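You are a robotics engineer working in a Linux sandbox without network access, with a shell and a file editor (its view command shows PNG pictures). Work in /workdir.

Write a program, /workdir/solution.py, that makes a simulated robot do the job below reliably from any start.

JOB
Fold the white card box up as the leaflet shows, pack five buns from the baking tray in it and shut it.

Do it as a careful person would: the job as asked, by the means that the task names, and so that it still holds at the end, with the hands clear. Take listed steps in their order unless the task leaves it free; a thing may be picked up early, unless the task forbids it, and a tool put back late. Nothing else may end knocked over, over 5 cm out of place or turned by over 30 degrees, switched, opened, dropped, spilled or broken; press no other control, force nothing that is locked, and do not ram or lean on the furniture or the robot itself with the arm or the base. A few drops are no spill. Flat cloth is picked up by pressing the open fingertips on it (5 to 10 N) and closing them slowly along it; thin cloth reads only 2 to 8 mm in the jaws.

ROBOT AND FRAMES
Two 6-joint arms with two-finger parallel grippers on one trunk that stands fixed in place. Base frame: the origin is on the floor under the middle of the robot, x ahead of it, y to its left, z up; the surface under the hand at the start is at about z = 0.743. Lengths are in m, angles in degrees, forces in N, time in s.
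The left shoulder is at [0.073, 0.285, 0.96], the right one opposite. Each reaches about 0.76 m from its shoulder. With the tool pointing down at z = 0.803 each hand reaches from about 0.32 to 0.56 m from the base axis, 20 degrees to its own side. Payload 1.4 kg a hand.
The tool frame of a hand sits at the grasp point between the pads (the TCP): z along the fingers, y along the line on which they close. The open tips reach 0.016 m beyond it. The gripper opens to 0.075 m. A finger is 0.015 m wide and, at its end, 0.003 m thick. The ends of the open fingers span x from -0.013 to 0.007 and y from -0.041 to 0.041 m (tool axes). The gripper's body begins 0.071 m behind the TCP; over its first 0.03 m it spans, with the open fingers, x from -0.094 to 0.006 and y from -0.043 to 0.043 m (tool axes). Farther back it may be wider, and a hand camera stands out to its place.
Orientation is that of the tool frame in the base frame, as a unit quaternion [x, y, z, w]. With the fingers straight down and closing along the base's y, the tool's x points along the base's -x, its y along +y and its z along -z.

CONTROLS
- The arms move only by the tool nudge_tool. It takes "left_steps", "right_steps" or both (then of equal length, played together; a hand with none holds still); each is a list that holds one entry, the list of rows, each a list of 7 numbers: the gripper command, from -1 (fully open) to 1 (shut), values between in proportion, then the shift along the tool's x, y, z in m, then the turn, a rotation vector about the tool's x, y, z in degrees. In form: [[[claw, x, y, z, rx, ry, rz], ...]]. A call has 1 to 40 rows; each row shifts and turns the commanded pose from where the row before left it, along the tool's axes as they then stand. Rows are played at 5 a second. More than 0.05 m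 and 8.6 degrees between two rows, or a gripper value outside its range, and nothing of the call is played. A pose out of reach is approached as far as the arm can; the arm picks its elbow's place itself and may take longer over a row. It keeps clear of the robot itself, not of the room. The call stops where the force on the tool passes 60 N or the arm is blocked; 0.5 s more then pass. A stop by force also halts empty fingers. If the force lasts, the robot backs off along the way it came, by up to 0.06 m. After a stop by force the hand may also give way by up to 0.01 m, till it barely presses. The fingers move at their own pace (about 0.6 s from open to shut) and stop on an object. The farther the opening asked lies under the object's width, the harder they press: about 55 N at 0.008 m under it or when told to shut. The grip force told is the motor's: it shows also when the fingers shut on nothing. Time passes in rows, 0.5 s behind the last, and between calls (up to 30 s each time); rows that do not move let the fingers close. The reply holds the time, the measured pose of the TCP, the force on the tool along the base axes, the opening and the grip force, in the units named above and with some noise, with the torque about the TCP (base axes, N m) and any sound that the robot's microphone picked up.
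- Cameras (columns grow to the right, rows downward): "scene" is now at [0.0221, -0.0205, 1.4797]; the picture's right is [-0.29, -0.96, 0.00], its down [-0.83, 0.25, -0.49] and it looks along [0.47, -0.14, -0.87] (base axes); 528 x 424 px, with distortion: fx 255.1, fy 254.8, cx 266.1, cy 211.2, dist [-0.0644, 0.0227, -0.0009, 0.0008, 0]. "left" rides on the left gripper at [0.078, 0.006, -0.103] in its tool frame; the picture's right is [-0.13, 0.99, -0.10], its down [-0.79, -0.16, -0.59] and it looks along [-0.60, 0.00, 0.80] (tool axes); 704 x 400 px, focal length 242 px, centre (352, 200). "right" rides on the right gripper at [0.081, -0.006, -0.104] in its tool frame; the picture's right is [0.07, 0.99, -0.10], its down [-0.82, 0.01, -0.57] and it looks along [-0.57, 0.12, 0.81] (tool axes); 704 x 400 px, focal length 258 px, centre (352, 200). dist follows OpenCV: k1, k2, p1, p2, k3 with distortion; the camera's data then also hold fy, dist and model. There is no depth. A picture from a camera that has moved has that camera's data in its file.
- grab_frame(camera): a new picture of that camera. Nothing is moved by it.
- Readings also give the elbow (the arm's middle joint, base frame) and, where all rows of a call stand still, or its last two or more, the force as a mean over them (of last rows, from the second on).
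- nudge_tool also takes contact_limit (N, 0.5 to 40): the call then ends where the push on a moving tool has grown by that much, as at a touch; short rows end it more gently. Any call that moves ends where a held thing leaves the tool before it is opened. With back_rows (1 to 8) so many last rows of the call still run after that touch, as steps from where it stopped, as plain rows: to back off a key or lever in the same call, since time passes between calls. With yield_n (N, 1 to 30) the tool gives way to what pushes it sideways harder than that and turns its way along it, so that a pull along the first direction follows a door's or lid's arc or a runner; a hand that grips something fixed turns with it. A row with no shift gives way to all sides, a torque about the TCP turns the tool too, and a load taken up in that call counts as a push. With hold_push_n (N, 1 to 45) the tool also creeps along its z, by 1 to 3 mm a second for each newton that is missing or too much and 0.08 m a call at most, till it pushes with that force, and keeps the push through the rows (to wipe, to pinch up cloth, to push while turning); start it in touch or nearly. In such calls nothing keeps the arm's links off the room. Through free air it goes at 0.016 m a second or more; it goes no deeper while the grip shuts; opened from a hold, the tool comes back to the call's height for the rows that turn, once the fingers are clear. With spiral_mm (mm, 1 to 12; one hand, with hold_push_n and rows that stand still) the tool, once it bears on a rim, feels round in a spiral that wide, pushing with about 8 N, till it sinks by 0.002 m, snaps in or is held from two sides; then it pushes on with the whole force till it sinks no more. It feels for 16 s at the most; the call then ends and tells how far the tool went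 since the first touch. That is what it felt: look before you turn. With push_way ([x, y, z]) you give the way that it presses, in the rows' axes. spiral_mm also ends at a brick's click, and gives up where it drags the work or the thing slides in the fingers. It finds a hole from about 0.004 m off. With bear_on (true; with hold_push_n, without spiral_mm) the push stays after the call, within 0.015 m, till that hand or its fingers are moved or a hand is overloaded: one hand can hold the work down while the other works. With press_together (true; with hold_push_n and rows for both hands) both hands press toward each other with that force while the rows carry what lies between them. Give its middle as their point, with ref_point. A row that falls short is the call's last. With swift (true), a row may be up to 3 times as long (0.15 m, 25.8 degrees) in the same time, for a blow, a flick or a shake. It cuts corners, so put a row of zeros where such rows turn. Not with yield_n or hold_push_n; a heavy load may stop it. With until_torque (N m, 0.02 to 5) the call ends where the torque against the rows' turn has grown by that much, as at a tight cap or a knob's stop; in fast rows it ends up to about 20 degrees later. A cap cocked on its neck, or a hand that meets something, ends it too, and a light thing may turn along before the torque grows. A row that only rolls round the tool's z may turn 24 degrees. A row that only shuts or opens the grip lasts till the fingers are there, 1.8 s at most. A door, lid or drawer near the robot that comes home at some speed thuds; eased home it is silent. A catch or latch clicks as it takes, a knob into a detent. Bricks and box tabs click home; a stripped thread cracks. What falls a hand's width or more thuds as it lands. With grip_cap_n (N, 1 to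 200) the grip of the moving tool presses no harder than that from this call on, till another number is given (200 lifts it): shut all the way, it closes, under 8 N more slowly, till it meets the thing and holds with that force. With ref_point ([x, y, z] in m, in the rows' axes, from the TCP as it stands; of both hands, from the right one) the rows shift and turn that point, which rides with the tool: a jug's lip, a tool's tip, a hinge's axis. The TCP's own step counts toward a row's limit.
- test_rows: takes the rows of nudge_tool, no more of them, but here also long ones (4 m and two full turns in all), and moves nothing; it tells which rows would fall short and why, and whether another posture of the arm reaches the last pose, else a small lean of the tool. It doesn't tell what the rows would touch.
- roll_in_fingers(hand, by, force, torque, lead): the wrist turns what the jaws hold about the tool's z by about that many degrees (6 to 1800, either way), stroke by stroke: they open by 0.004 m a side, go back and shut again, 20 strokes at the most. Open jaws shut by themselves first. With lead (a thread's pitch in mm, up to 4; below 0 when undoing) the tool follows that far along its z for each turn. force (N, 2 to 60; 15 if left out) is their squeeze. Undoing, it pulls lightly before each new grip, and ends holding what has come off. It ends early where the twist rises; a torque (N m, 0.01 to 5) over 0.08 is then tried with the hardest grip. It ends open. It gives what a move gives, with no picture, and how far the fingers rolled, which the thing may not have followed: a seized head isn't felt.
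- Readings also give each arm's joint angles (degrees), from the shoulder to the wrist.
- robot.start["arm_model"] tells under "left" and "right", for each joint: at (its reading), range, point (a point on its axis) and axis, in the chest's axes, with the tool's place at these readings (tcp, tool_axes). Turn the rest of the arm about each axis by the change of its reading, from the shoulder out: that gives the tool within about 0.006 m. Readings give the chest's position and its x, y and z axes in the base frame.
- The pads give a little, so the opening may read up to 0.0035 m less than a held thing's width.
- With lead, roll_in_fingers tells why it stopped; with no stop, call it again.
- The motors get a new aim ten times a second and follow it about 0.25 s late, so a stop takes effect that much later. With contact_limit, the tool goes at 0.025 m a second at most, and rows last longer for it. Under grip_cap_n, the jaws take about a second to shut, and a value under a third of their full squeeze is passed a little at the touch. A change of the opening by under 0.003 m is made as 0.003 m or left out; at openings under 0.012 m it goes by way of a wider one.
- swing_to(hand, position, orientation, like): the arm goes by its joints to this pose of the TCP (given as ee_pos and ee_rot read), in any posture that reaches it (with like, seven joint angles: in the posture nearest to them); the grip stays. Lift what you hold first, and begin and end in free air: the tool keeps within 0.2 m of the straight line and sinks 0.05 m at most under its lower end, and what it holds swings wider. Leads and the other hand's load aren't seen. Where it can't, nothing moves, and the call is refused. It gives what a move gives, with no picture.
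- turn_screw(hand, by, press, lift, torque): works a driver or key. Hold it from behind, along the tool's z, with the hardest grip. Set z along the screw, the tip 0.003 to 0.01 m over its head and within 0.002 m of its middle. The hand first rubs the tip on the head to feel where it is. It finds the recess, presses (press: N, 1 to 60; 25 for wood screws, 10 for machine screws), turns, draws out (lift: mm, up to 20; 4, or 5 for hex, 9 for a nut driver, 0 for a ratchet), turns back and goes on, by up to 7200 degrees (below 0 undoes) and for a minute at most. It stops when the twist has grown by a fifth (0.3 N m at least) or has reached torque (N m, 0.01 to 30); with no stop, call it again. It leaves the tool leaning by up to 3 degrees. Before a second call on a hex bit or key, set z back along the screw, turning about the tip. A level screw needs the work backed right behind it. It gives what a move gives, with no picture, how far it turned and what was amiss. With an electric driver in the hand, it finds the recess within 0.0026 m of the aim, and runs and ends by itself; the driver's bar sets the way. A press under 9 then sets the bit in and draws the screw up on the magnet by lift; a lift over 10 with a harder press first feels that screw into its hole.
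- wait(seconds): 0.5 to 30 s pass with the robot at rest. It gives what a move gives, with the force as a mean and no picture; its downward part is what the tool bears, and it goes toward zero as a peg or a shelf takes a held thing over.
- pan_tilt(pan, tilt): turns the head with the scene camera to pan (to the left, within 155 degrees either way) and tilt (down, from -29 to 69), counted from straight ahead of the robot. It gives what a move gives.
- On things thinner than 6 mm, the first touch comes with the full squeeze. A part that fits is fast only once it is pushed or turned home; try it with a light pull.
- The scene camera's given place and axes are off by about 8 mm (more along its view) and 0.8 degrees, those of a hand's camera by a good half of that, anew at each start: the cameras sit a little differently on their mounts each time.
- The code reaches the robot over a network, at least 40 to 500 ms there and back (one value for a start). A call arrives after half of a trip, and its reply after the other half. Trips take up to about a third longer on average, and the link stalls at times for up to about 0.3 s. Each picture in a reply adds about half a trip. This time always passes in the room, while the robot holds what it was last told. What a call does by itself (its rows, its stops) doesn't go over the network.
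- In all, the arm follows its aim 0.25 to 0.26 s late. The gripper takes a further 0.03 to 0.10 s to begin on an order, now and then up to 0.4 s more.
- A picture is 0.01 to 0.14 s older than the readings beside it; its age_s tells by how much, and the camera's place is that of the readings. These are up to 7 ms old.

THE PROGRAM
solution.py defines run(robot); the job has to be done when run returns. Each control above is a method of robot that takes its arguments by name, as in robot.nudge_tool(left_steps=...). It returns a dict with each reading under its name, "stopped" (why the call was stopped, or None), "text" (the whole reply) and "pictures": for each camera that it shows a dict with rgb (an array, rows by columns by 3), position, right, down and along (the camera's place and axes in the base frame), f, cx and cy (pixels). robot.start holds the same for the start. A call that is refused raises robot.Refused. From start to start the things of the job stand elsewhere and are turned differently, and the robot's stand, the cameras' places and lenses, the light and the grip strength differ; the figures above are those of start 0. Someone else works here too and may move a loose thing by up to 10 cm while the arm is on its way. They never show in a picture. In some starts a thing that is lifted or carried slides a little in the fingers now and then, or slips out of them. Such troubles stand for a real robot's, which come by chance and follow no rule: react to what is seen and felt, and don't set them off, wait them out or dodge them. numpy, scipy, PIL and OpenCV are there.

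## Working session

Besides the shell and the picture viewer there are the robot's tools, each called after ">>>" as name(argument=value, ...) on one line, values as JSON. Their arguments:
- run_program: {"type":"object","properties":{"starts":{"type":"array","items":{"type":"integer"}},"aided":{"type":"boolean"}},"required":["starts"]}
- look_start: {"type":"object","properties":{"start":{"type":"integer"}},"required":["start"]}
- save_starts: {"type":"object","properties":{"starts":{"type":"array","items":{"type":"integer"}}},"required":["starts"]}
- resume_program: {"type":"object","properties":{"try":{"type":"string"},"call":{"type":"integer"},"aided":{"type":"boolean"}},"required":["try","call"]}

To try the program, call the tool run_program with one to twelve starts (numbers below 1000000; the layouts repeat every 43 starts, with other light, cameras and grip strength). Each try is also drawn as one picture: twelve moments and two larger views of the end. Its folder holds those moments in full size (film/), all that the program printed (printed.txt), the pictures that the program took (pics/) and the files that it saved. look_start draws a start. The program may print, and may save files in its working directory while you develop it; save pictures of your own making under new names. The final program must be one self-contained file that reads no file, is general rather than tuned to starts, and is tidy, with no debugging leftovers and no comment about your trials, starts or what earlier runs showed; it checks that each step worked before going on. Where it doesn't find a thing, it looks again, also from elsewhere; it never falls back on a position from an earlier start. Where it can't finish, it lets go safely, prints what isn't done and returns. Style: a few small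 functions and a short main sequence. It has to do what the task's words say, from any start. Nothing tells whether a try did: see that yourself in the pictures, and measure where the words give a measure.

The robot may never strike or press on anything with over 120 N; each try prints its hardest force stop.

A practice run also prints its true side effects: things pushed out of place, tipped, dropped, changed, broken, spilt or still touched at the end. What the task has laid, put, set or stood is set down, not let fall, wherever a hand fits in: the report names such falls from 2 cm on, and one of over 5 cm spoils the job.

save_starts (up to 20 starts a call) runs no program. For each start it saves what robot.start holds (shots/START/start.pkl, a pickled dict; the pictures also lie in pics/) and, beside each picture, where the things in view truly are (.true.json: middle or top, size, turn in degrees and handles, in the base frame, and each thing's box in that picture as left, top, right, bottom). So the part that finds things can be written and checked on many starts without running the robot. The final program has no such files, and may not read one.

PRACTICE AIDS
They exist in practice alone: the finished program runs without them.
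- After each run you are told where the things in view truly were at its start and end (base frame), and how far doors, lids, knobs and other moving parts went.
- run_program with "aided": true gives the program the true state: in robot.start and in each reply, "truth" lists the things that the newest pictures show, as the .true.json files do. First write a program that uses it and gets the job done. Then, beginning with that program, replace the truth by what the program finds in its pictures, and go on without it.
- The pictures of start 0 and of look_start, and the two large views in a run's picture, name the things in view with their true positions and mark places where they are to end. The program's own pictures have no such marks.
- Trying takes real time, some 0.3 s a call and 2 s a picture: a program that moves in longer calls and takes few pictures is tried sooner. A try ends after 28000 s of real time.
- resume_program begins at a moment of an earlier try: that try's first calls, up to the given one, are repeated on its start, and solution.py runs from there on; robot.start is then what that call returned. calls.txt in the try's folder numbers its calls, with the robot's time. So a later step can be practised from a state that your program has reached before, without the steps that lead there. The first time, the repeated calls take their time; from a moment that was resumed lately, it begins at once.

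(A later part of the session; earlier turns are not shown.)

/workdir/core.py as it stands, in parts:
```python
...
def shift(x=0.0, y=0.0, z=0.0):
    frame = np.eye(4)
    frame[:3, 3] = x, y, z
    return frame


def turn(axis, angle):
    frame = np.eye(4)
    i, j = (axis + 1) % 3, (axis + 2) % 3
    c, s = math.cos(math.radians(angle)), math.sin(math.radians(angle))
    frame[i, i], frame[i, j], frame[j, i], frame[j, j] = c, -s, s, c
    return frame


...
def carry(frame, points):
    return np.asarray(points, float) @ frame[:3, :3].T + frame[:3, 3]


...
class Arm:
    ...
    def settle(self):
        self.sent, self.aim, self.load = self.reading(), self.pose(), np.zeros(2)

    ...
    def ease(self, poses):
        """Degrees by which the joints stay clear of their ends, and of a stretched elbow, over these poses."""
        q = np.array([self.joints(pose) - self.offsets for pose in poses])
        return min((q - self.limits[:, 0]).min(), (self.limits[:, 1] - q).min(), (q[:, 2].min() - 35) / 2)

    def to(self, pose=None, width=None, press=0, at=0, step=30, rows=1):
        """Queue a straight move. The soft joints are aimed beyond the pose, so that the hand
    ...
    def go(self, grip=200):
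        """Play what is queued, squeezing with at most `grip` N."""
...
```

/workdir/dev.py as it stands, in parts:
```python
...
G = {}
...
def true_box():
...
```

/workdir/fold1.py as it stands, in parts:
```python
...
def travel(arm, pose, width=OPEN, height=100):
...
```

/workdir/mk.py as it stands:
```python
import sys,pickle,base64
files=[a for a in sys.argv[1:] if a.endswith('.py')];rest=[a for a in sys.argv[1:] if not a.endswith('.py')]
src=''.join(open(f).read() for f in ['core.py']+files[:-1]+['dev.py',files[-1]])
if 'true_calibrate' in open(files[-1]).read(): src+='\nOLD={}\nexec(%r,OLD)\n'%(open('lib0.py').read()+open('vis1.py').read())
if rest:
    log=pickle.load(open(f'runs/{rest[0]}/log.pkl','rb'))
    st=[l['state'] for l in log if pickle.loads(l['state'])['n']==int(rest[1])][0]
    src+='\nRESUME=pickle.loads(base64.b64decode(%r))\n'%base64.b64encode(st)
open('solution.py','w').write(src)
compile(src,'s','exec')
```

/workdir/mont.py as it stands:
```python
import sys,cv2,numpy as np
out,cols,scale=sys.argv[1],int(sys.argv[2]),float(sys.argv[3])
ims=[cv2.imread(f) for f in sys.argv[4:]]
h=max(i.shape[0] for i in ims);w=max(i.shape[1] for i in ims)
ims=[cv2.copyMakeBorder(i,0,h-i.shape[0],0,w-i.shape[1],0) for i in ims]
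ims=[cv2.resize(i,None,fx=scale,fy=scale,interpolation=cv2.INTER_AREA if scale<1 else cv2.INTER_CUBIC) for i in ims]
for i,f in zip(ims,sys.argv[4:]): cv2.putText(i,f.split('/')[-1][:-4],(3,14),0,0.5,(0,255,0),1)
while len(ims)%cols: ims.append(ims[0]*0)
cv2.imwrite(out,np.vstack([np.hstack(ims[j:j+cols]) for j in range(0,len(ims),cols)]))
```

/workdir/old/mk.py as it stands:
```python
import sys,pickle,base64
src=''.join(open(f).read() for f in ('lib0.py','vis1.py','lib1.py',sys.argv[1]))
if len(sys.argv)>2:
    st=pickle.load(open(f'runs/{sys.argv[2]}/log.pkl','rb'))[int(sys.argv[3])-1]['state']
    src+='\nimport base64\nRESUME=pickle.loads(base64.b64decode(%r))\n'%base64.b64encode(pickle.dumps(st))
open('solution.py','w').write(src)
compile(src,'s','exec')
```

>>> run_program(starts=[7,3,1,8], aided=true)

```text
start 7: the program ran to its end; ended at 118 s after 37 calls; force stops 0; side effects: none; picture: runs/020_start7/film.png
truly, at the start (base frame, m): white card box middle [0.414, 0.245, 0.733], turned -1.0 degrees; bun middle [0.472, -0.262, 0.748], turned 77.0 degrees; white card box inside top [0.414, 0.246, 0.734], turned -1.0 degrees; bun middle [0.467, -0.172, 0.748], turned -101.0 degrees; bun middle [0.406, -0.224, 0.748], turned 42.0 degrees; bun middle [0.528, -0.089, 0.748], turned -33.0 degrees; bun middle [0.431, -0.041, 0.748], turned 81.0 degrees; white card box front wall middle [0.412, 0.123, 0.733], turned to -0.0 degrees (shut 90.0, open 0.0); white card box left front ear middle [0.296, 0.124, 0.733], turned to -0.0 degrees (shut 90.0, open 0.0); white card box wall top middle [0.412, 0.096, 0.733], turned to -0.0 degrees (shut 90.0, open 0.0); baking tray middle [0.461, -0.153, 0.736], turned -12.0 degrees; white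 card box inner wall middle [0.412, 0.068, 0.733], turned to 0.0 degrees (shut 90.0, open 0.0); white card box left side middle [0.297, 0.246, 0.733], turned to 0.0 degrees (shut 90.0, open 0.0); white card box right front ear middle [0.528, 0.121, 0.733], turned to -0.0 degrees (shut 90.0, open 0.0); white card box right side middle [0.53, 0.243, 0.733], turned to 0.0 degrees (shut 90.0, open 0.0); white card box back wall middle [0.415, 0.366, 0.733], turned to -0.0 degrees (shut 90.0, open 0.0)
truly, at the end (base frame, m): white card box middle [0.409, 0.245, 0.733], turned -1.0 degrees; bun middle [0.472, -0.262, 0.748], turned 77.0 degrees; white card box inside top [0.41, 0.247, 0.734], turned -1.0 degrees; bun middle [0.467, -0.172, 0.748], turned -101.0 degrees; bun middle [0.406, -0.224, 0.748], turned 42.0 degrees; bun middle [0.528, -0.089, 0.748], turned -33.0 degrees; bun middle [0.431, -0.041, 0.748], turned 81.0 degrees; white card box right side middle [0.506, 0.243, 0.757], turned to 77.5 degrees (shut 90.0, open 0.0); white card box left side middle [0.31, 0.247, 0.756], turned to 71.9 degrees (shut 90.0, open 0.0); white card box back wall middle [0.411, 0.366, 0.733], turned to 0.0 degrees (shut 90.0, open 0.0); white card box right back ear middle [0.509, 0.364, 0.756], turned to -1.0 degrees (shut 90.0, open 0.0); white card box left back ear middle [0.312, 0.367, 0.756], turned to 0.0 degrees (shut 90.0, open 0.0); white card box front wall middle [0.408, 0.124, 0.733], turned to 0.0 degrees (shut 90.0, open 0.0); white card box right front ear middle [0.505, 0.121, 0.756], turned to -1.0 degrees (shut 90.0, open 0.0); white card box left front ear middle [0.308, 0.124, 0.756], turned to 0.0 degrees (shut 90.0, open 0.0); white card box wall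 top middle [0.407, 0.096, 0.733], turned to -0.0 degrees (shut 90.0, open 0.0)
truly, parts that move: white card box front wall turns from 90 (shut) to 0 (open) degrees: -0 at the start, -0 to 0.1 on the way, 0 at the end; white card box left front ear turns from 90 (shut) to 0 (open) degrees: -0 at the start, -0 to -0 on the way, 0 at the end; white card box wall top turns from 90 (shut) to 0 (open) degrees: -0 at the start, -0 to -0 on the way, -0 at the end; white card box inner wall turns from 90 (shut) to 0 (open) degrees: 0 at the start, 0 to 0 on the way, -0 at the end; white card box left side turns from 90 (shut) to 0 (open) degrees: 0 at the start, 0 to 130 on the way, 71.9 at the end; white card box right front ear turns from 90 (shut) to 0 (open) degrees: -0 at the start, -1 to -0 on the way, -1 at the end; white card box right side turns from 90 (shut) to 0 (open) degrees: 0 at the start, 0 to 134.8 on the way, 77.5 at the end; white card box back wall turns from 90 (shut) to 0 (open) degrees: -0 at the start, -0 to 0.1 on the way, 0 at the end
grip 7
6 drag box 414 245 733 -1
10 left side from 0 a 20 w 72 64/66/16 peak 52/45 held 52 64 box 413 245 733 -1 Ls26
14 left side from 26 a 26 w 70 54/57/19 peak 78/77 held 76 52 box 413 245 733 -1 Ls41
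18 left side from 41 a 33 w 70 28/37/24 peak 123/112 held 130 25 box 413 245 733 -1 Ls72
23 right side from 0 a 20 w 64 58/66/16 peak 45/45 held 45 56 box 411 245 733 -1 Ls72 Rs21
27 right side from 21 a 24 w 70 55/60/18 peak 67/70 held 67 55 box 410 245 733 -1 Ls72 Rs35
31 right side from 35 a 30 w 68 34/49/22 peak 106/94 held 122 22 box 409 245 733 -1 Ls72 Rs66
35 right side from 66 a 44 w 60 33/37/32 peak 135/123 held 135 32 box 409 245 733 -1 Ls72 Rs78
37  box 409 245 733 -1 Ls72 Rs78

start 3: the program ran to its end; ended at 57 s after 19 calls; force stops 1, the hardest at 60 N; side effects: bun box is still touched; picture: runs/020_start3/film.png
truly, at the start (base frame, m): white card box middle [0.416, 0.176, 0.737], turned -8.0 degrees; bun middle [0.55, -0.148, 0.752], turned -165.0 degrees; bun middle [0.525, -0.236, 0.752], turned -57.0 degrees; bun middle [0.385, -0.113, 0.752], turned 35.0 degrees; bun middle [0.375, -0.187, 0.752], turned -65.0 degrees; bun middle [0.455, -0.175, 0.752], turned -95.0 degrees; white card box left front ear middle [0.284, 0.071, 0.737], turned to -0.0 degrees (shut 90.0, open 0.0); white card box left side middle [0.301, 0.192, 0.737], turned to 0.0 degrees (shut 90.0, open 0.0); white card box front wall middle [0.399, 0.056, 0.737], turned to -0.0 degrees (shut 90.0, open 0.0); white card box wall top middle [0.395, 0.028, 0.737], turned to -0.0 degrees (shut 90.0, open 0.0); white card box inner wall middle [0.391, 0.001, 0.737], turned to 0.0 degrees (shut 90.0, open 0.0); white card box left back ear middle [0.318, 0.311, 0.737], turned to 0.0 degrees (shut 90.0, open 0.0); white card box right front ear middle [0.514, 0.038, 0.737], turned to -0.0 degrees (shut 90.0, open 0.0); white card box back wall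 middle [0.433, 0.296, 0.737], turned to -0.0 degrees (shut 90.0, open 0.0); white card box right side middle [0.531, 0.159, 0.737], turned to 0.0 degrees (shut 90.0, open 0.0); baking tray middle [0.468, -0.168, 0.741], turned 68.0 degrees
truly, at the end (base frame, m): white card box middle [0.443, 0.194, 0.737], turned 0.0 degrees; bun middle [0.55, -0.148, 0.752], turned -165.0 degrees; white card box inside top [0.443, 0.196, 0.739], turned 0.0 degrees; bun middle [0.525, -0.236, 0.752], turned -57.0 degrees; bun middle [0.385, -0.113, 0.752], turned 35.0 degrees; bun middle [0.375, -0.187, 0.752], turned -65.0 degrees; bun middle [0.455, -0.175, 0.752], turned -95.0 degrees; white card box left side middle [0.331, 0.194, 0.751], turned to 33.8 degrees (shut 90.0, open 0.0); white card box left back ear middle [0.331, 0.315, 0.751], turned to 0.0 degrees (shut 90.0, open 0.0); white card box back wall middle [0.442, 0.316, 0.737], turned to -0.0 degrees (shut 90.0, open 0.0); white card box left front ear middle [0.331, 0.071, 0.751], turned to 0.0 degrees (shut 90.0, open 0.0); white card box front wall middle [0.443, 0.073, 0.737], turned to 0.2 degrees (shut 90.0, open 0.0); white card box left lid wing middle [0.336, 0.435, 0.737], turned to 0.0 degrees (shut 90.0, open 0.0); white card box wall top middle [0.443, 0.045, 0.737], turned to -0.0 degrees (shut 90.0, open 0.0); white card box right side middle [0.559, 0.195, 0.737], turned to 0.0 degrees (shut 90.0, open 0.0); white card box lid middle [0.442, 0.432, 0.737], turned to 0.0 degrees (shut 90.0, open 0.0)
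truly, parts that move: white card box left front ear turns from 90 (shut) to 0 (open) degrees: -0 at the start, -0 to -0 on the way, 0 at the end; white card box left side turns from 90 (shut) to 0 (open) degrees: 0 at the start, 0 to 63.9 on the way, 33.8 at the end; white card box front wall turns from 90 (shut) to 0 (open) degrees: -0 at the start, -0 to 0.2 on the way, 0.2 at the end; white card box wall top turns from 90 (shut) to 0 (open) degrees: -0 at the start, -0 to -0 on the way, -0 at the end; white card box inner wall turns from 90 (shut) to 0 (open) degrees: 0 at the start, 0 to 0 on the way, -0 at the end; white card box left back ear turns from 90 (shut) to 0 (open) degrees: 0 at the start, 0 to 0 on the way, 0 at the end; white card box right front ear turns from 90 (shut) to 0 (open) degrees: -0 at the start, -0 to -0 on the way, -0 at the end; white card box back wall turns from 90 (shut) to 0 (open) degrees: -0 at the start, -0 to 0.1 on the way, -0 at the end
grip 9
6 drag box 426 199 737 -1
10 left side from 0 a 20 w 68 27/66/16 peak 4/45 held 4 15 box 423 196 737 0 Ls4
14 left side from 4 a 21 w 68 60/65/16 peak 49/49 held 36 44 box 441 196 737 0 Ls16
18 left side from 16 a 22 w 66 56/62/17 peak 63/63 held 64 56 box 443 194 737 0 Ls34
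Traceback (most recent call last):
  File "solution.py", line 373, in run
    main(spy, G["left"], G["right"])
    ~~~~^^^^^^^^^^^^^^^^^^^^^^^^^^^^
  File "solution.py", line 411, in main
    overfold(L, "left side", 30, 140, 33, (11, grip))
    ~~~~~~~~^^^^^^^^^^^^^^^^^^^^^^^^^^^^^^^^^^^^^^^^^
  File "solution.py", line 275, in overfold
    if lever(arm, box, name, along, way, goal, most, grips[box.angles[name] > 10], k == 0) > goal - 12:
       ~~~~~^^^^^^^^^^^^^^^^^^^^^^^^^^^^^^^^^^^^^^^^^^^^^^^^^^^^^^^^^^^^^^^^^^^^^^^^^^^^^^
  File "solution.py", line 246, in lever
    arm.go(grip)
    ~~~~~~^^^^^^
  File "solution.py", line 194, in go
    raise Failed(f"the {self.side} arm was stopped on its way")
<run_path>.Failed: the left arm was stopped on its way

start 1: the program ran to its end; ended at 134 s after 41 calls; force stops 0; side effects: none; picture: runs/020_start1/film.png
truly, at the start (base frame, m): white card box middle [0.439, 0.219, 0.732], turned -8.0 degrees; bun middle [0.488, -0.108, 0.747], turned -149.0 degrees; white card box inside top [0.439, 0.22, 0.733], turned -8.0 degrees; bun middle [0.412, -0.198, 0.747], turned 94.0 degrees; bun middle [0.374, -0.275, 0.747], turned 2.0 degrees; bun middle [0.393, -0.111, 0.747], turned 147.0 degrees; bun middle [0.442, -0.285, 0.747], turned 88.0 degrees; white card box left front ear middle [0.308, 0.113, 0.732], turned to -0.0 degrees (shut 90.0, open 0.0); baking tray middle [0.429, -0.183, 0.735], turned -9.0 degrees; white card box wall top middle [0.42, 0.071, 0.732], turned to -0.0 degrees (shut 90.0, open 0.0); white card box front wall middle [0.423, 0.098, 0.732], turned to -0.0 degrees (shut 90.0, open 0.0); white card box inner wall middle [0.416, 0.044, 0.732], turned to 0.0 degrees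 (shut 90.0, open 0.0); white card box left side middle [0.324, 0.234, 0.732], turned to 0.0 degrees (shut 90.0, open 0.0); white card box right front ear middle [0.538, 0.082, 0.732], turned to -0.0 degrees (shut 90.0, open 0.0); white card box right side middle [0.554, 0.203, 0.732], turned to 0.0 degrees (shut 90.0, open 0.0); white card box left back ear middle [0.34, 0.354, 0.732], turned to 0.0 degrees (shut 90.0, open 0.0)
truly, at the end (base frame, m): white card box middle [0.421, 0.22, 0.732], turned -7.0 degrees; bun middle [0.488, -0.108, 0.747], turned -149.0 degrees; white card box inside top [0.421, 0.222, 0.734], turned -7.0 degrees; bun middle [0.412, -0.198, 0.747], turned 94.0 degrees; bun middle [0.374, -0.275, 0.747], turned 2.0 degrees; bun middle [0.393, -0.111, 0.747], turned 147.0 degrees; bun middle [0.442, -0.285, 0.747], turned 88.0 degrees; white card box right side middle [0.518, 0.209, 0.756], turned to 76.8 degrees (shut 90.0, open 0.0); white card box right back ear middle [0.532, 0.329, 0.756], turned to -0.8 degrees (shut 90.0, open 0.0); white card box left side middle [0.322, 0.232, 0.755], turned to 71.3 degrees (shut 90.0, open 0.0); white card box back wall middle [0.435, 0.341, 0.732], turned to -0.0 degrees (shut 90.0, open 0.0); white card box left back ear middle [0.337, 0.352, 0.755], turned to 0.0 degrees (shut 90.0, open 0.0); white card box front wall middle [0.407, 0.1, 0.732], turned to 0.1 degrees (shut 90.0, open 0.0); white card box right front ear middle [0.504, 0.087, 0.756], turned to -0.9 degrees (shut 90.0, open 0.0); white card box left front ear middle [0.308, 0.11, 0.755], turned to -0.0 degrees (shut 90.0, open 0.0); white card box wall top middle [0.404, 0.072, 0.732], turned to -0.0 degrees (shut 90.0, open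 0.0)
truly, parts that move: white card box left front ear turns from 90 (shut) to 0 (open) degrees: -0 at the start, -0 to -0 on the way, -0 at the end; white card box wall top turns from 90 (shut) to 0 (open) degrees: -0 at the start, -0 to -0 on the way, -0 at the end; white card box front wall turns from 90 (shut) to 0 (open) degrees: -0 at the start, -0 to 0.3 on the way, 0.1 at the end; white card box inner wall turns from 90 (shut) to 0 (open) degrees: 0 at the start, 0 to 0 on the way, -0 at the end; white card box left side turns from 90 (shut) to 0 (open) degrees: 0 at the start, 0 to 129.3 on the way, 71.3 at the end; white card box right front ear turns from 90 (shut) to 0 (open) degrees: -0 at the start, -0.9 to -0 on the way, -0.9 at the end; white card box right side turns from 90 (shut) to 0 (open) degrees: 0 at the start, 0 to 131.7 on the way, 76.8 at the end; white card box left back ear turns from 90 (shut) to 0 (open) degrees: 0 at the start, 0 to 0 on the way, 0 at the end
grip 11
6 drag box 438 218 732 -6
10 left side from 0 a 20 w 69 60/66/16 peak 48/45 held 49 60 box 438 219 732 -6 Ls24
14 left side from 24 a 25 w 68 54/59/19 peak 76/73 held 76 53 box 438 219 732 -6 Ls42
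18 left side from 42 a 33 w 69 28/34/24 peak 123/115 held 129 24 box 437 219 732 -6 Ls72
23 right side from 0 a 20 w 60 22/66/16 peak 7/45 held 7 14 box 436 219 732 -6 Ls72 Rs7
27 right side from 7 a 21 w 67 60/64/16 peak 54/53 held 54 60 box 437 219 732 -6 Ls72 Rs27
31 right side from 27 a 26 w 67 44/56/20 peak 65/79 held 63 40 box 418 221 732 -7 Ls71 Rs36
35 right side from 36 a 30 w 68 23/49/22 peak 122/94 held 123 23 box 419 221 732 -7 Ls71 Rs69
39 right side from 69 a 44 w 54 32/37/32 peak 132/123 held 132 32 box 421 220 732 -7 Ls71 Rs77
41  box 421 220 732 -7 Ls71 Rs77

start 8: the program ran to its end; ended at 184 s after 56 calls; force stops 0; side effects: none; picture: runs/020_start8/film.png
truly, at the start (base frame, m): white card box middle [0.441, 0.195, 0.743], turned 11.0 degrees; bun middle [0.519, -0.124, 0.759], turned -74.0 degrees; white card box inside top [0.44, 0.196, 0.744], turned 11.0 degrees; bun middle [0.367, -0.158, 0.759], turned 98.0 degrees; bun middle [0.461, -0.17, 0.759], turned 111.0 degrees; bun middle [0.408, -0.231, 0.759], turned -46.0 degrees; bun middle [0.565, -0.178, 0.759], turned 106.0 degrees; white card box left front ear middle [0.35, 0.052, 0.743], turned to -0.0 degrees (shut 90.0, open 0.0); white card box left side middle [0.327, 0.173, 0.743], turned to 0.0 degrees (shut 90.0, open 0.0); white card box front wall middle [0.463, 0.075, 0.743], turned to -0.0 degrees (shut 90.0, open 0.0); white card box wall top middle [0.469, 0.048, 0.743], turned to -0.0 degrees (shut 90.0, open 0.0); white card box inner wall middle [0.474, 0.021, 0.743], turned to 0.0 degrees (shut 90.0, open 0.0); white card box left back ear middle [0.304, 0.291, 0.743], turned to 0.0 degrees (shut 90.0, open 0.0); white card box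 back wall middle [0.418, 0.314, 0.743], turned to -0.0 degrees (shut 90.0, open 0.0); baking tray middle [0.467, -0.178, 0.746], turned 107.0 degrees; white card box right front ear middle [0.578, 0.096, 0.743], turned to -0.0 degrees (shut 90.0, open 0.0)
truly, at the end (base frame, m): white card box middle [0.464, 0.19, 0.743], turned 12.0 degrees; bun middle [0.519, -0.124, 0.759], turned -74.0 degrees; white card box inside top [0.464, 0.192, 0.744], turned 12.0 degrees; bun middle [0.367, -0.158, 0.759], turned 98.0 degrees; bun middle [0.461, -0.17, 0.759], turned 111.0 degrees; bun middle [0.408, -0.231, 0.759], turned -46.0 degrees; bun middle [0.565, -0.178, 0.759], turned 106.0 degrees; white card box back wall middle [0.44, 0.309, 0.743], turned to -0.0 degrees (shut 90.0, open 0.0); white card box left side middle [0.35, 0.167, 0.743], turned to 0.0 degrees (shut 90.0, open 0.0); white card box left back ear middle [0.326, 0.285, 0.743], turned to 0.0 degrees (shut 90.0, open 0.0); white card box right side middle [0.578, 0.213, 0.743], turned to 0.0 degrees (shut 90.0, open 0.0); white card box front wall middle [0.488, 0.071, 0.743], turned to 0.0 degrees (shut 90.0, open 0.0); white card box right back ear middle [0.554, 0.332, 0.743], turned to 0.1 degrees (shut 90.0, open 0.0); white card box left front ear middle [0.375, 0.047, 0.743], turned to 0.0 degrees (shut 90.0, open 0.0); white card box wall top middle [0.494, 0.044, 0.743], turned to -0.0 degrees (shut 90.0, open 0.0); white card box lid middle [0.417, 0.423, 0.743], turned to 0.0 degrees (shut 90.0, open 0.0)
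truly, parts that move: white card box left front ear turns from 90 (shut) to 0 (open) degrees: -0 at the start, -0 to -0 on the way, 0 at the end; white card box left side turns from 90 (shut) to 0 (open) degrees: 0 at the start, 0 to 0.1 on the way, 0 at the end; white card box front wall turns from 90 (shut) to 0 (open) degrees: -0 at the start, -0 to -0 on the way, 0 at the end; white card box wall top turns from 90 (shut) to 0 (open) degrees: -0 at the start, -0 to -0 on the way, -0 at the end; white card box inner wall turns from 90 (shut) to 0 (open) degrees: 0 at the start, 0 to 0 on the way, -0 at the end; white card box left back ear turns from 90 (shut) to 0 (open) degrees: 0 at the start, 0 to 0.1 on the way, 0 at the end; white card box back wall turns from 90 (shut) to 0 (open) degrees: -0 at the start, -0 to -0 on the way, -0 at the end; white card box right front ear turns from 90 (shut) to 0 (open) degrees: -0 at the start, -0 to -0 on the way, 0 at the end
grip 5.5
6 drag box 441 195 743 11
10 left side from 0 a 20 w 67 20/66/16 peak 0/45 held 0 16 box 439 194 743 11
14 left side from 0 a 20 w 68 21/66/16 peak 0/45 held 0 17 box 437 192 743 11
18 left side from 0 a 20 w 69 22/66/16 peak 0/45 held 0 17 box 435 189 743 11
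22 left side from 0 a 20 w 68 21/66/16 peak 0/45 held 0 17 box 433 186 743 11
26 left side from 0 a 20 w 68 17/66/16 peak 0/45 held 0 17 box 432 184 743 11
30 left side from 0 a 20 w 67 17/66/16 peak 0/45 held 0 16 box 431 181 743 11
34 right side from 0 a 20 w 71 16/66/16 peak 0/45 held 0 15 box 437 183 743 11
38 right side from 0 a 20 w 71 15/66/16 peak 0/45 held 0 14 box 442 184 743 11
42 right side from 0 a 20 w 71 17/66/16 peak 0/45 held 0 17 box 447 185 743 11
46 right side from 0 a 20 w 71 23/66/16 peak 0/45 held 0 15 box 452 187 743 11
50 right side from 0 a 20 w 71 27/66/16 peak 0/45 held 0 15 box 458 189 743 11
54 right side from 0 a 20 w 70 18/66/16 peak 0/45 held 0 14 box 464 190 743 12
56  box 464 190 743 12
```

```bash
cd /workdir && cat > show.py <<'E'
import sys,pickle,numpy as np
r=sys.argv[1];a,b=int(sys.argv[2]),int(sys.argv[3])
log=pickle.load(open(f'runs/{r}/log.pkl','rb'))
N={pickle.loads(l['state'])['n']:l for l in log}
on=False
for line in open(f'runs/{r}/notes.txt'):
    w=line.split()
    if w and w[0].isdigit():
        n=int(w[0]);on=a<=n<=b
        if on:
            s={'l':'left','r':'right'}.get(w[2]) if len(w)>2 else None
            print(line.rstrip()[:230],*(['F',np.round(N[n][s+'_force']).astype(int),N[n][s+'_grasp_force']] if s else []))
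    elif on: print(line.rstrip()[:200])
E
python3 show.py 020_start8 2 12; python3 show.py 020_start8 31 33; python3 show.py 020_start3 5 19;  python3 show.py 020_start7 5 9; python3 show.py 020_start1 19 25
```

```text
2 4s l [ 67 150 111] err [-3  0  1  0  0  0] w 75.0/75 | box 441 195 743 11 F [-4  0 -1] 0.0
3 grab | box 441 195 743 11
4 7s l [-29  31 108] err [ 1  1 -2  0  0  0] w 75.0/75 | box 441 195 743 11 F [2 0 0] 0.1
5 grab | box 441 195 743 11
offsets [-0.6 -5.   6.8 -7.3 -2.2  0.6] 20.491212512559255
6 13s l [-7 56 29] err [-4 -1 -2  0  1  0] w 75.0/75 | box 441 195 743 11 F [-1  0 -2] 0.0
## drag
7 19s l [-118   34   -2] err [-13   4  -2   1   3   1] w 67.4/16 | box 440 195 743 11 F [ 1  0 22] 8.1
8 22s l [-80  29  15] err [14  0 -5  0 -3  1] w 20.2/16 | box 436 195 743 10 F [ 0 -2 20] 0.0
9 26s l [-75  29  14] err [-1  0  7  1  0  0] w 15.8/16 | box 435 195 743 10 F [ 0  0 25] 0.1
10 28s l [-109   30   16] err [-3 -1  0  0  0  0] w 75.0/75 | box 439 194 743 11 F [ 0  0 -2] 0.0
## left side from 0 a 20 w 67 20/66/16 peak 0/45 held 0 16
11 32s l [-118   35   -3] err [-14   5  -2   1   3   1] w 67.6/16 | box 437 193 743 11 F [-3  0 24] 10.1
12 35s l [-80  29  15] err [13  0 -5  0 -3  1] w 21.4/16 | box 433 193 743 11 F [ 1 -1 21] 0.0
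31 99s l [106  30   9] err [ 1  0  9  0 -1 -1] w 71.4/16 | box 432 181 743 11 F [ 0  1 27] 10.7
32 103s l [70 33  6] err [-23   4 -13   2   4  -1] w 15.5/16 | box 437 183 743 11 F [-3  1 23] 0.0
33 106s l [66 34  4] err [-5  5 -2  1  1  0] w 15.1/16 | box 437 183 743 11 F [ 0  2 22] 0.1
5 grab | box 416 176 737 -8
offsets [ 0.2 -2.1  2.7 -2.8 -0.2 -0.6] 4.984208121609105
6 13s l [-3 50 30] err [-3 -1 -2  0  1  0] w 75.0/75 | box 426 199 737 -1 F [ 4  0 -3] 0.1
## drag
7 19s l [-114   33   -3] err [-10   2  -2   0   2   0] w 67.8/16 | box 424 198 737 -1 F [-2  0 23] 11.8
8 23s l [-84  30  11] err [ 9  1 -8  1 -2  0] w 27.0/16 | box 420 199 737 -1 Ls4 F [-2  2 20] 0.2
9 26s l [-76  32   9] err [-2  2  0  1  0  0] w 15.3/16 | box 418 199 737 -1 Ls4 F [ 0  0 20] 0.0
10 29s l [-107   31   15] err [-2 -2 -1 -1  1  0] w 74.7/75 | box 423 196 737 0 Ls4 F [ 2  0 -2] 0.0
## left side from 0 a 20 w 68 27/66/16 peak 4/45 held 4 15
11 32s l [-114   32   -2] err [-11   3  -2   1   2   0] w 67.5/16 | box 420 196 737 -1 Ls4 F [-2  1 22] 11.6
12 36s l [-97  31  21] err [-2  1  2  1  0  0] w 60.3/16 | box 420 196 737 -1 Ls49 F [-2  0 22] 6.4
13 39s l [-111   30   18] err [-6  3  0  1  1  0] w 44.1/16 | box 432 198 737 -1 Ls36 F [-2  1 20] 9.0
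14 42s l [-129   30   14] err [-3 -1 -2 -1  1  0] w 74.7/75 | box 441 196 737 0 Ls16 F [ 0  0 -1] 0.0
## left side from 4 a 21 w 68 60/65/16 peak 49/49 held 36 44
15 45s l [-113   33    0] err [-10   3  -2   1   2   0] w 66.3/17 | box 440 196 737 0 Ls17 F [-2  1 24] 15.0
16 48s l [-95  32  20] err [-1  2  2  1  0  0] w 56.4/17 | box 440 196 737 0 Ls63 F [-1  0 22] 6.4
17 52s l [-94  32  20] err [-3  2  3  1  1  0] w 56.4/17 | box 440 196 737 0 Ls64 F [-2  0 22] 5.0
18 54s l [-111   31   16] err [-3 -2  0  0  0  0] w 74.4/75 | box 443 194 737 0 Ls34 F [ 4  0 -3] 0.1
## left side from 16 a 22 w 66 56/62/17 peak 63/63 held 64 56
19 57s l [-104   32    2] err [-6  2  1  0  1  0] w 74.4/21 | box 443 194 737 0 Ls34 stops so far: 1, the hardest at 60 N stopped in row 8 (left hand): the force on the tool passed its limit at 60 N (the readings are from after th F [0 0 1] 0.0
5 grab | box 414 245 733 -1
offsets [-0.5 -1.2  1.4 -1.4 -1.7 -0. ] 3.1684371292798788
6 14s l [12 50 28] err [-1 -1 -4  0  0  0] w 75.0/75 | box 414 245 733 -1 F [ 0  0 -2] 0.1
## drag
7 21s l [-114   30   -2] err [-9  0 -2  0  2  0] w 71.5/16 | box 413 245 733 -1 F [-2 -1 25] 10.2
8 25s l [-97  30  19] err [1 0 0 0 0 0] w 63.7/16 | box 413 245 733 -1 Ls52 F [-1  0 21] 7.3
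9 28s l [-97  30  19] err [0 0 0 0 0 0] w 63.7/16 | box 413 245 733 -1 Ls52 F [-2  1 22] 7.5
19 64s l [80 42 85] err [-26  12  85   1   0  22] w 74.7/16 | box 437 219 732 -6 Ls72 F [ 9 -1  0] 0.1
20 69s l [109  28  -3] err [ 5 -2 -3  0 -1  0] w 60.4/16 | box 439 219 732 -6 Ls72 F [-4  1 23] 9.4
21 72s l [86 28  3] err [-12  -2 -16  -1   3   0] w 22.2/16 | box 438 218 732 -6 Ls72 Rs7 F [ 1  0 16] 0.0
22 75s l [81 28  1] err [ 2 -3 -6 -2  0  0] w 14.3/16 | box 438 218 732 -6 Ls72 Rs7 F [ 4 -1 16] 0.0
23 78s l [108  31  10] err [-2  1 -6  1  0  0] w 74.9/75 | box 436 219 732 -6 Ls72 Rs7 F [2 0 0] 0.1
## right side from 0 a 20 w 60 22/66/16 peak 7/45 held 7 14
24 81s l [105  27  -2] err [ 1 -3 -3 -1  0  0] w 67.3/16 | box 437 219 732 -6 Ls72 Rs8 F [ 0  0 24] 8.3
25 84s l [91 27 13] err [-6 -3 -6 -1  2  0] w 60.4/16 | box 437 219 732 -6 Ls72 Rs54 F [-1  0 22] 8.4
```

```bash
cd /workdir && cat > e12.py <<'E'


def main(robot, L, R):
    G["box"] = box = true_box()
    park = {L: shift(250, 520, 980) @ turn(Z, 40), R: shift(250, -520, 980) @ turn(Z, -40)}
    for a in (L, R):
        travel(a, park[a]).go()
    robot.pan_tilt(pan=12, tilt=58)
    robot.grab_frame(camera="scene")
    rng = np.random.default_rng(1)
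    for arm, n in ((L, 16), (R, 8)):
        k = 0
        for _ in range(20000):
            d = rng.uniform(0, 360)
            pose = box.pose @ shift(rng.uniform(-130, 130), rng.uniform(-300, 350), rng.uniform(60, 170)) @ turn(Z, d) @ turn(X, rng.uniform(0, 35)) @ turn(Z, -d + rng.uniform(-130, 130))
            cam, axis = carry(pose, [-78, 0, 119]), pose[:3, :3] @ [.6, 0, -.8]
            hit = carry(inv(box.pose), cam + axis * (box.pose[2, 3] - cam[2]) / axis[2])
            if arm.ease([pose]) < 6 or not 270 < pose[0, 3] < 520 or cam[0] > 520 or carry(pose, [44, 0, 180])[0] > 520 or abs(hit[0]) > 160 or not -200 < hit[1] < 350:
                continue
            try:
                travel(arm, pose, height=130).to(rows=2).go()
            except Failed:
                arm.queue = []
                arm.settle()
                continue
            robot.grab_frame(camera=arm.side)
            k += 1
            if k == n:
                break
        travel(arm, park[arm], height=150).go()
E
python3 mk.py fold1.py e12.py
```

```text
(no output)
```

>>> run_program(starts=[7,3,1,8,23], aided=true)

```text
start 7: the program ran to its end; ended at 131 s after 55 calls; force stops 0; side effects: none; picture: runs/021_start7/film.png
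truly, at the start (base frame, m): white card box middle [0.414, 0.245, 0.733], turned -1.0 degrees; bun middle [0.472, -0.262, 0.748], turned 77.0 degrees; white card box inside top [0.414, 0.246, 0.734], turned -1.0 degrees; bun middle [0.467, -0.172, 0.748], turned -101.0 degrees; bun middle [0.406, -0.224, 0.748], turned 42.0 degrees; bun middle [0.528, -0.089, 0.748], turned -33.0 degrees; bun middle [0.431, -0.041, 0.748], turned 81.0 degrees; white card box front wall middle [0.412, 0.123, 0.733], turned to -0.0 degrees (shut 90.0, open 0.0); white card box left front ear middle [0.296, 0.124, 0.733], turned to -0.0 degrees (shut 90.0, open 0.0); white card box wall top middle [0.412, 0.096, 0.733], turned to -0.0 degrees (shut 90.0, open 0.0); baking tray middle [0.461, -0.153, 0.736], turned -12.0 degrees; white card box inner wall middle [0.412, 0.068, 0.733], turned to 0.0 degrees (shut 90.0, open 0.0); white card box left side middle [0.297, 0.246, 0.733], turned to 0.0 degrees (shut 90.0, open 0.0); white card box right front ear middle [0.528, 0.121, 0.733], turned to -0.0 degrees (shut 90.0, open 0.0); white card box right side middle [0.53, 0.243, 0.733], turned to 0.0 degrees (shut 90.0, open 0.0); white card box back wall middle [0.415, 0.366, 0.733], turned to -0.0 degrees (shut 90.0, open 0.0)
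truly, at the end (base frame, m): white card box middle [0.414, 0.245, 0.733], turned -1.0 degrees; bun middle [0.472, -0.262, 0.748], turned 77.0 degrees; white card box inside top [0.414, 0.246, 0.734], turned -1.0 degrees; bun middle [0.467, -0.172, 0.748], turned -101.0 degrees; bun middle [0.406, -0.224, 0.748], turned 42.0 degrees; bun middle [0.528, -0.089, 0.748], turned -33.0 degrees; bun middle [0.431, -0.041, 0.748], turned 81.0 degrees; white card box left lid wing middle [0.31, 0.486, 0.733], turned to 0.0 degrees (shut 90.0, open 0.0); white card box left back ear middle [0.299, 0.367, 0.733], turned to 0.0 degrees (shut 90.0, open 0.0); white card box lid middle [0.416, 0.482, 0.733], turned to 0.0 degrees (shut 90.0, open 0.0); white card box lid flap middle [0.418, 0.593, 0.733], turned to 0.0 degrees (shut 90.0, open 0.0); white card box back wall middle [0.415, 0.366, 0.733], turned to -0.0 degrees (shut 90.0, open 0.0); white card box right lid wing middle [0.523, 0.484, 0.733], turned to 0.0 degrees (shut 90.0, open 0.0); white card box left side middle [0.297, 0.246, 0.733], turned to 0.0 degrees (shut 90.0, open 0.0); white card box right back ear middle [0.531, 0.364, 0.733], turned to 0.0 degrees (shut 90.0, open 0.0)
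truly, parts that move: white card box front wall turns from 90 (shut) to 0 (open) degrees: -0 at the start, -0 to -0 on the way, -0 at the end; white card box left front ear turns from 90 (shut) to 0 (open) degrees: -0 at the start, -0 to -0 on the way, -0 at the end; white card box wall top turns from 90 (shut) to 0 (open) degrees: -0 at the start, -0 to -0 on the way, -0 at the end; white card box inner wall turns from 90 (shut) to 0 (open) degrees: 0 at the start, 0 to 0 on the way, 0 at the end; white card box left side turns from 90 (shut) to 0 (open) degrees: 0 at the start, 0 to 0 on the way, 0 at the end; white card box right front ear turns from 90 (shut) to 0 (open) degrees: -0 at the start, -0 to -0 on the way, -0 at the end; white card box right side turns from 90 (shut) to 0 (open) degrees: 0 at the start, 0 to 0 on the way, 0 at the end; white card box back wall turns from 90 (shut) to 0 (open) degrees: -0 at the start, -0 to -0 on the way, -0 at the end

start 3: the program ran to its end; ended at 133 s after 54 calls; force stops 0; side effects: none; picture: runs/021_start3/film.png
truly, at the start (base frame, m): white card box middle [0.416, 0.176, 0.737], turned -8.0 degrees; bun middle [0.55, -0.148, 0.752], turned -165.0 degrees; bun middle [0.525, -0.236, 0.752], turned -57.0 degrees; bun middle [0.385, -0.113, 0.752], turned 35.0 degrees; bun middle [0.375, -0.187, 0.752], turned -65.0 degrees; bun middle [0.455, -0.175, 0.752], turned -95.0 degrees; white card box left front ear middle [0.284, 0.071, 0.737], turned to -0.0 degrees (shut 90.0, open 0.0); white card box left side middle [0.301, 0.192, 0.737], turned to 0.0 degrees (shut 90.0, open 0.0); white card box front wall middle [0.399, 0.056, 0.737], turned to -0.0 degrees (shut 90.0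, open 0.0); white card box wall top middle [0.395, 0.028, 0.737], turned to -0.0 degrees (shut 90.0, open 0.0); white card box inner wall middle [0.391, 0.001, 0.737], turned to 0.0 degrees (shut 90.0, open 0.0); white card box left back ear middle [0.318, 0.311, 0.737], turned to 0.0 degrees (shut 90.0, open 0.0); white card box right front ear middle [0.514, 0.038, 0.737], turned to -0.0 degrees (shut 90.0, open 0.0); white card box back wall middle [0.433, 0.296, 0.737], turned to -0.0 degrees (shut 90.0, open 0.0); white card box right side middle [0.531, 0.159, 0.737], turned to 0.0 degrees (shut 90.0, open 0.0); baking tray middle [0.468, -0.168, 0.741], turned 68.0 degrees
truly, at the end (base frame, m): white card box middle [0.416, 0.176, 0.737], turned -8.0 degrees; bun middle [0.55, -0.148, 0.752], turned -165.0 degrees; white card box inside top [0.416, 0.177, 0.739], turned -8.0 degrees; bun middle [0.525, -0.236, 0.752], turned -57.0 degrees; bun middle [0.385, -0.113, 0.752], turned 35.0 degrees; bun middle [0.375, -0.187, 0.752], turned -65.0 degrees; bun middle [0.455, -0.175, 0.752], turned -95.0 degrees; white card box left lid wing middle [0.345, 0.429, 0.737], turned to 0.0 degrees (shut 90.0, open 0.0); white card box lid flap middle [0.465, 0.521, 0.737], turned to 0.0 degrees (shut 90.0, open 0.0); white card box left back ear middle [0.318, 0.311, 0.737], turned to 0.0 degrees (shut 90.0, open 0.0); white card box lid middle [0.449, 0.411, 0.737], turned to 0.0 degrees (shut 90.0, open 0.0); white card box back wall middle [0.433, 0.296, 0.737], turned to -0.0 degrees (shut 90.0, open 0.0); white card box right lid wing middle [0.555, 0.399, 0.737], turned to 0.0 degrees (shut 90.0, open 0.0); white card box left side middle [0.301, 0.192, 0.737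], turned to 0.0 degrees (shut 90.0, open 0.0)
truly, parts that move: white card box left front ear turns from 90 (shut) to 0 (open) degrees: -0 at the start, -0 to -0 on the way, -0 at the end; white card box left side turns from 90 (shut) to 0 (open) degrees: 0 at the start, 0 to 0 on the way, 0 at the end; white card box front wall turns from 90 (shut) to 0 (open) degrees: -0 at the start, -0 to -0 on the way, -0 at the end; white card box wall top turns from 90 (shut) to 0 (open) degrees: -0 at the start, -0 to -0 on the way, -0 at the end; white card box inner wall turns from 90 (shut) to 0 (open) degrees: 0 at the start, 0 to 0 on the way, 0 at the end; white card box left back ear turns from 90 (shut) to 0 (open) degrees: 0 at the start, 0 to 0 on the way, 0 at the end; white card box right front ear turns from 90 (shut) to 0 (open) degrees: -0 at the start, -0 to -0 on the way, -0 at the end; white card box back wall turns from 90 (shut) to 0 (open) degrees: -0 at the start, -0 to -0 on the way, -0 at the end

start 1: the program ran to its end; ended at 129 s after 54 calls; force stops 0; side effects: none; picture: runs/021_start1/film.png
truly, at the start (base frame, m): white card box middle [0.439, 0.219, 0.732], turned -8.0 degrees; bun middle [0.488, -0.108, 0.747], turned -149.0 degrees; white card box inside top [0.439, 0.22, 0.733], turned -8.0 degrees; bun middle [0.412, -0.198, 0.747], turned 94.0 degrees; bun middle [0.374, -0.275, 0.747], turned 2.0 degrees; bun middle [0.393, -0.111, 0.747], turned 147.0 degrees; bun middle [0.442, -0.285, 0.747], turned 88.0 degrees; white card box left front ear middle [0.308, 0.113, 0.732], turned to -0.0 degrees (shut 90.0, open 0.0); baking tray middle [0.429, -0.183, 0.735], turned -9.0 degrees; white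 card box wall top middle [0.42, 0.071, 0.732], turned to -0.0 degrees (shut 90.0, open 0.0); white card box front wall middle [0.423, 0.098, 0.732], turned to -0.0 degrees (shut 90.0, open 0.0); white card box inner wall middle [0.416, 0.044, 0.732], turned to 0.0 degrees (shut 90.0, open 0.0); white card box left side middle [0.324, 0.234, 0.732], turned to 0.0 degrees (shut 90.0, open 0.0); white card box right front ear middle [0.538, 0.082, 0.732], turned to -0.0 degrees (shut 90.0, open 0.0); white card box right side middle [0.554, 0.203, 0.732], turned to 0.0 degrees (shut 90.0, open 0.0); white card box left back ear middle [0.34, 0.354, 0.732], turned to 0.0 degrees (shut 90.0, open 0.0)
truly, at the end (base frame, m): white card box middle [0.439, 0.219, 0.732], turned -8.0 degrees; bun middle [0.488, -0.108, 0.747], turned -149.0 degrees; white card box inside top [0.439, 0.22, 0.733], turned -8.0 degrees; bun middle [0.412, -0.198, 0.747], turned 94.0 degrees; bun middle [0.374, -0.275, 0.747], turned 2.0 degrees; bun middle [0.393, -0.111, 0.747], turned 147.0 degrees; bun middle [0.442, -0.285, 0.747], turned 88.0 degrees; white card box left lid wing middle [0.365, 0.471, 0.732], turned to 0.0 degrees (shut 90.0, open 0.0); white card box left back ear middle [0.34, 0.354, 0.732], turned to 0.0 degrees (shut 90.0, open 0.0); white card box lid middle [0.47, 0.454, 0.732], turned to 0.0 degrees (shut 90.0, open 0.0); white card box lid flap middle [0.485, 0.564, 0.732], turned to 0.0 degrees (shut 90.0, open 0.0); white card box back wall middle [0.455, 0.339, 0.732], turned to -0.0 degrees (shut 90.0, open 0.0); white card box left side middle [0.324, 0.234, 0.732], turned to 0.0 degrees (shut 90.0, open 0.0); white card box right lid wing middle [0.576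, 0.443, 0.732], turned to 0.0 degrees (shut 90.0, open 0.0); clay flower middle [0.475, 0.821, 0.76], turned -86.0 degrees
truly, parts that move: white card box left front ear turns from 90 (shut) to 0 (open) degrees: -0 at the start, -0 to -0 on the way, -0 at the end; white card box wall top turns from 90 (shut) to 0 (open) degrees: -0 at the start, -0 to -0 on the way, -0 at the end; white card box front wall turns from 90 (shut) to 0 (open) degrees: -0 at the start, -0 to -0 on the way, -0 at the end; white card box inner wall turns from 90 (shut) to 0 (open) degrees: 0 at the start, 0 to 0 on the way, 0 at the end; white card box left side turns from 90 (shut) to 0 (open) degrees: 0 at the start, 0 to 0 on the way, 0 at the end; white card box right front ear turns from 90 (shut) to 0 (open) degrees: -0 at the start, -0 to -0 on the way, -0 at the end; white card box right side turns from 90 (shut) to 0 (open) degrees: 0 at the start, 0 to 0 on the way, 0 at the end; white card box left back ear turns from 90 (shut) to 0 (open) degrees: 0 at the start, 0 to 0 on the way, 0 at the end

start 8: the program ran to its end; ended at 134 s after 54 calls; force stops 0; side effects: none; picture: runs/021_start8/film.png
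truly, at the start (base frame, m): white card box middle [0.441, 0.195, 0.743], turned 11.0 degrees; bun middle [0.519, -0.124, 0.759], turned -74.0 degrees; white card box inside top [0.44, 0.196, 0.744], turned 11.0 degrees; bun middle [0.367, -0.158, 0.759], turned 98.0 degrees; bun middle [0.461, -0.17, 0.759], turned 111.0 degrees; bun middle [0.408, -0.231, 0.759], turned -46.0 degrees; bun middle [0.565, -0.178, 0.759], turned 106.0 degrees; white card box left front ear middle [0.35, 0.052, 0.743], turned to -0.0 degrees (shut 90.0, open 0.0); white card box left side middle [0.327, 0.173, 0.743], turned to 0.0 degrees (shut 90.0, open 0.0); white card box front wall middle [0.463, 0.075, 0.743], turned to -0.0 degrees (shut 90.0, open 0.0); white card box wall top middle [0.469, 0.048, 0.743], turned to -0.0 degrees (shut 90.0, open 0.0); white card box inner wall middle [0.474, 0.021, 0.743], turned to 0.0 degrees (shut 90.0, open 0.0); white card box left back ear middle [0.304, 0.291, 0.743], turned to 0.0 degrees (shut 90.0, open 0.0); white card box back wall middle [0.418, 0.314, 0.743], turned to -0.0 degrees (shut 90.0, open 0.0); baking tray middle [0.467, -0.178, 0.746], turned 107.0 degrees; white card box right front ear middle [0.578, 0.096, 0.743], turned to -0.0 degrees (shut 90.0, open 0.0)
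truly, at the end (base frame, m): white card box middle [0.441, 0.195, 0.743], turned 11.0 degrees; bun middle [0.519, -0.124, 0.759], turned -74.0 degrees; white card box inside top [0.44, 0.196, 0.744], turned 11.0 degrees; bun middle [0.367, -0.158, 0.759], turned 98.0 degrees; bun middle [0.461, -0.17, 0.759], turned 111.0 degrees; bun middle [0.408, -0.231, 0.759], turned -46.0 degrees; bun middle [0.565, -0.178, 0.759], turned 106.0 degrees; white card box lid flap middle [0.375, 0.537, 0.743], turned to 0.0 degrees (shut 90.0, open 0.0); white card box left lid wing middle [0.291, 0.411, 0.743], turned to 0.0 degrees (shut 90.0, open 0.0); white card box lid middle [0.396, 0.428, 0.743], turned to 0.0 degrees (shut 90.0, open 0.0); white card box left back ear middle [0.304, 0.291, 0.743], turned to 0.0 degrees (shut 90.0, open 0.0); white card box right lid wing middle [0.5, 0.451, 0.743], turned to 0.0 degrees (shut 90.0, open 0.0); white card box back wall middle [0.418, 0.314, 0.743], turned to -0.0 degrees (shut 90.0, open 0.0); white card box right back ear middle [0.532, 0.335, 0.743], turned to 0.0 degrees (shut 90.0, open 0.0)
truly, parts that move: white card box left front ear turns from 90 (shut) to 0 (open) degrees: -0 at the start, -0 to -0 on the way, -0 at the end; white card box left side turns from 90 (shut) to 0 (open) degrees: 0 at the start, 0 to 0 on the way, 0 at the end; white card box front wall turns from 90 (shut) to 0 (open) degrees: -0 at the start, -0 to -0 on the way, -0 at the end; white card box wall top turns from 90 (shut) to 0 (open) degrees: -0 at the start, -0 to -0 on the way, -0 at the end; white card box inner wall turns from 90 (shut) to 0 (open) degrees: 0 at the start, 0 to 0 on the way, 0 at the end; white card box left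 back ear turns from 90 (shut) to 0 (open) degrees: 0 at the start, 0 to 0 on the way, 0 at the end; white card box back wall turns from 90 (shut) to 0 (open) degrees: -0 at the start, -0 to -0 on the way, -0 at the end; white card box right front ear turns from 90 (shut) to 0 (open) degrees: -0 at the start, -0 to -0 on the way, -0 at the end

start 23: the program ran to its end; ended at 142 s after 55 calls; force stops 0; side effects: none; picture: runs/021_start23/film.png
truly, at the start (base frame, m): white card box middle [0.41, 0.1, 0.749], turned 1.0 degrees; bun middle [0.345, -0.256, 0.765], turned -56.0 degrees; white card box inside top [0.41, 0.102, 0.751], turned 1.0 degrees; bun middle [0.512, -0.175, 0.765], turned 113.0 degrees; bun middle [0.336, -0.174, 0.765], turned -2.0 degrees; bun middle [0.427, -0.219, 0.765], turned 45.0 degrees; bun middle [0.527, -0.252, 0.765], turned 89.0 degrees; white card box left side middle [0.294, 0.099, 0.749], turned to 0.0 degrees (shut 90.0, open 0.0); white card box left front ear middle [0.295, -0.023, 0.749], turned to -0.0 degrees (shut 90.0, open 0.0); baking tray middle [0.438, -0.225, 0.753], turned -89.0 degrees; white card box front wall middle [0.411, -0.021, 0.749], turned to -0.0 degrees (shut 90.0, open 0.0); white card box wall top middle [0.411, -0.049, 0.749], turned to -0.0 degrees (shut 90.0, open 0.0); white card box left back ear middle [0.293, 0.22, 0.749], turned to 0.0 degrees (shut 90.0, open 0.0); white card box inner wall middle [0.412, -0.076, 0.749], turned to 0.0 degrees (shut 90.0, open 0.0); white card box back wall middle [0.409, 0.222, 0.749], turned to -0.0 degrees (shut 90.0, open 0.0); white card box right side middle [0.526, 0.101, 0.749], turned to 0.0 degrees (shut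 90.0, open 0.0)
truly, at the end (base frame, m): white card box middle [0.41, 0.1, 0.749], turned 1.0 degrees; bun middle [0.345, -0.256, 0.765], turned -56.0 degrees; white card box inside top [0.41, 0.102, 0.751], turned 1.0 degrees; bun middle [0.512, -0.175, 0.765], turned 113.0 degrees; bun middle [0.336, -0.174, 0.765], turned -2.0 degrees; bun middle [0.427, -0.219, 0.765], turned 45.0 degrees; bun middle [0.527, -0.252, 0.765], turned 89.0 degrees; white card box lid flap middle [0.407, 0.449, 0.749], turned to 0.0 degrees (shut 90.0, open 0.0); white card box left lid wing middle [0.302, 0.34, 0.749], turned to 0.0 degrees (shut 90.0, open 0.0); white card box lid middle [0.408, 0.338, 0.749], turned to 0.0 degrees (shut 90.0, open 0.0); white card box left back ear middle [0.293, 0.22, 0.749], turned to 0.0 degrees (shut 90.0, open 0.0); white card box right lid wing middle [0.514, 0.342, 0.749], turned to 0.0 degrees (shut 90.0, open 0.0); white card box back wall middle [0.409, 0.222, 0.749], turned to -0.0 degrees (shut 90.0, open 0.0); baking tray middle [0.438, -0.225, 0.753], turned -89.0 degrees; clay bird middle [0.557, 0.778, 0.783], turned -176.0 degrees
truly, parts that move: white card box left side turns from 90 (shut) to 0 (open) degrees: 0 at the start, 0 to 0 on the way, 0 at the end; white card box left front ear turns from 90 (shut) to 0 (open) degrees: -0 at the start, -0 to -0 on the way, -0 at the end; white card box front wall turns from 90 (shut) to 0 (open) degrees: -0 at the start, -0 to -0 on the way, -0 at the end; white card box wall top turns from 90 (shut) to 0 (open) degrees: -0 at the start, -0 to -0 on the way, -0 at the end; white card box left back ear turns from 90 (shut) to 0 (open) degrees: 0 at the start, 0 to 0 on the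 way, 0 at the end; white card box inner wall turns from 90 (shut) to 0 (open) degrees: 0 at the start, 0 to 0 on the way, 0 at the end; white card box back wall turns from 90 (shut) to 0 (open) degrees: -0 at the start, -0 to -0 on the way, -0 at the end; white card box right side turns from 90 (shut) to 0 (open) degrees: 0 at the start, 0 to 0 on the way, 0 at the end
```

```bash
cd /workdir && ls runs/021_start8/pics | head -20 | tr '\n' ' '; python3 mont.py v/a.png 2 1 runs/021_start8/pics/*scene.png runs/021_start23/pics/*scene.png; python3 mont.py v/b.png 2 1 $(ls runs/021_start8/pics/*left.png | sed -n '3p;6p') $(ls runs/021_start3/pics/*left.png | sed -n '4p') $(ls runs/021_start23/pics/*right.png | sed -n '4p')
```

```text
000_left.json 000_left.png 000_right.json 000_right.png 000_scene.json 000_scene.png 005_scene.json 005_scene.png 007_left.json 007_left.png 010_left.json 010_left.png 012_left.json 012_left.png 015_left.json 015_left.png 017_left.json 017_left.png 020_left.json 020_left.png 
```

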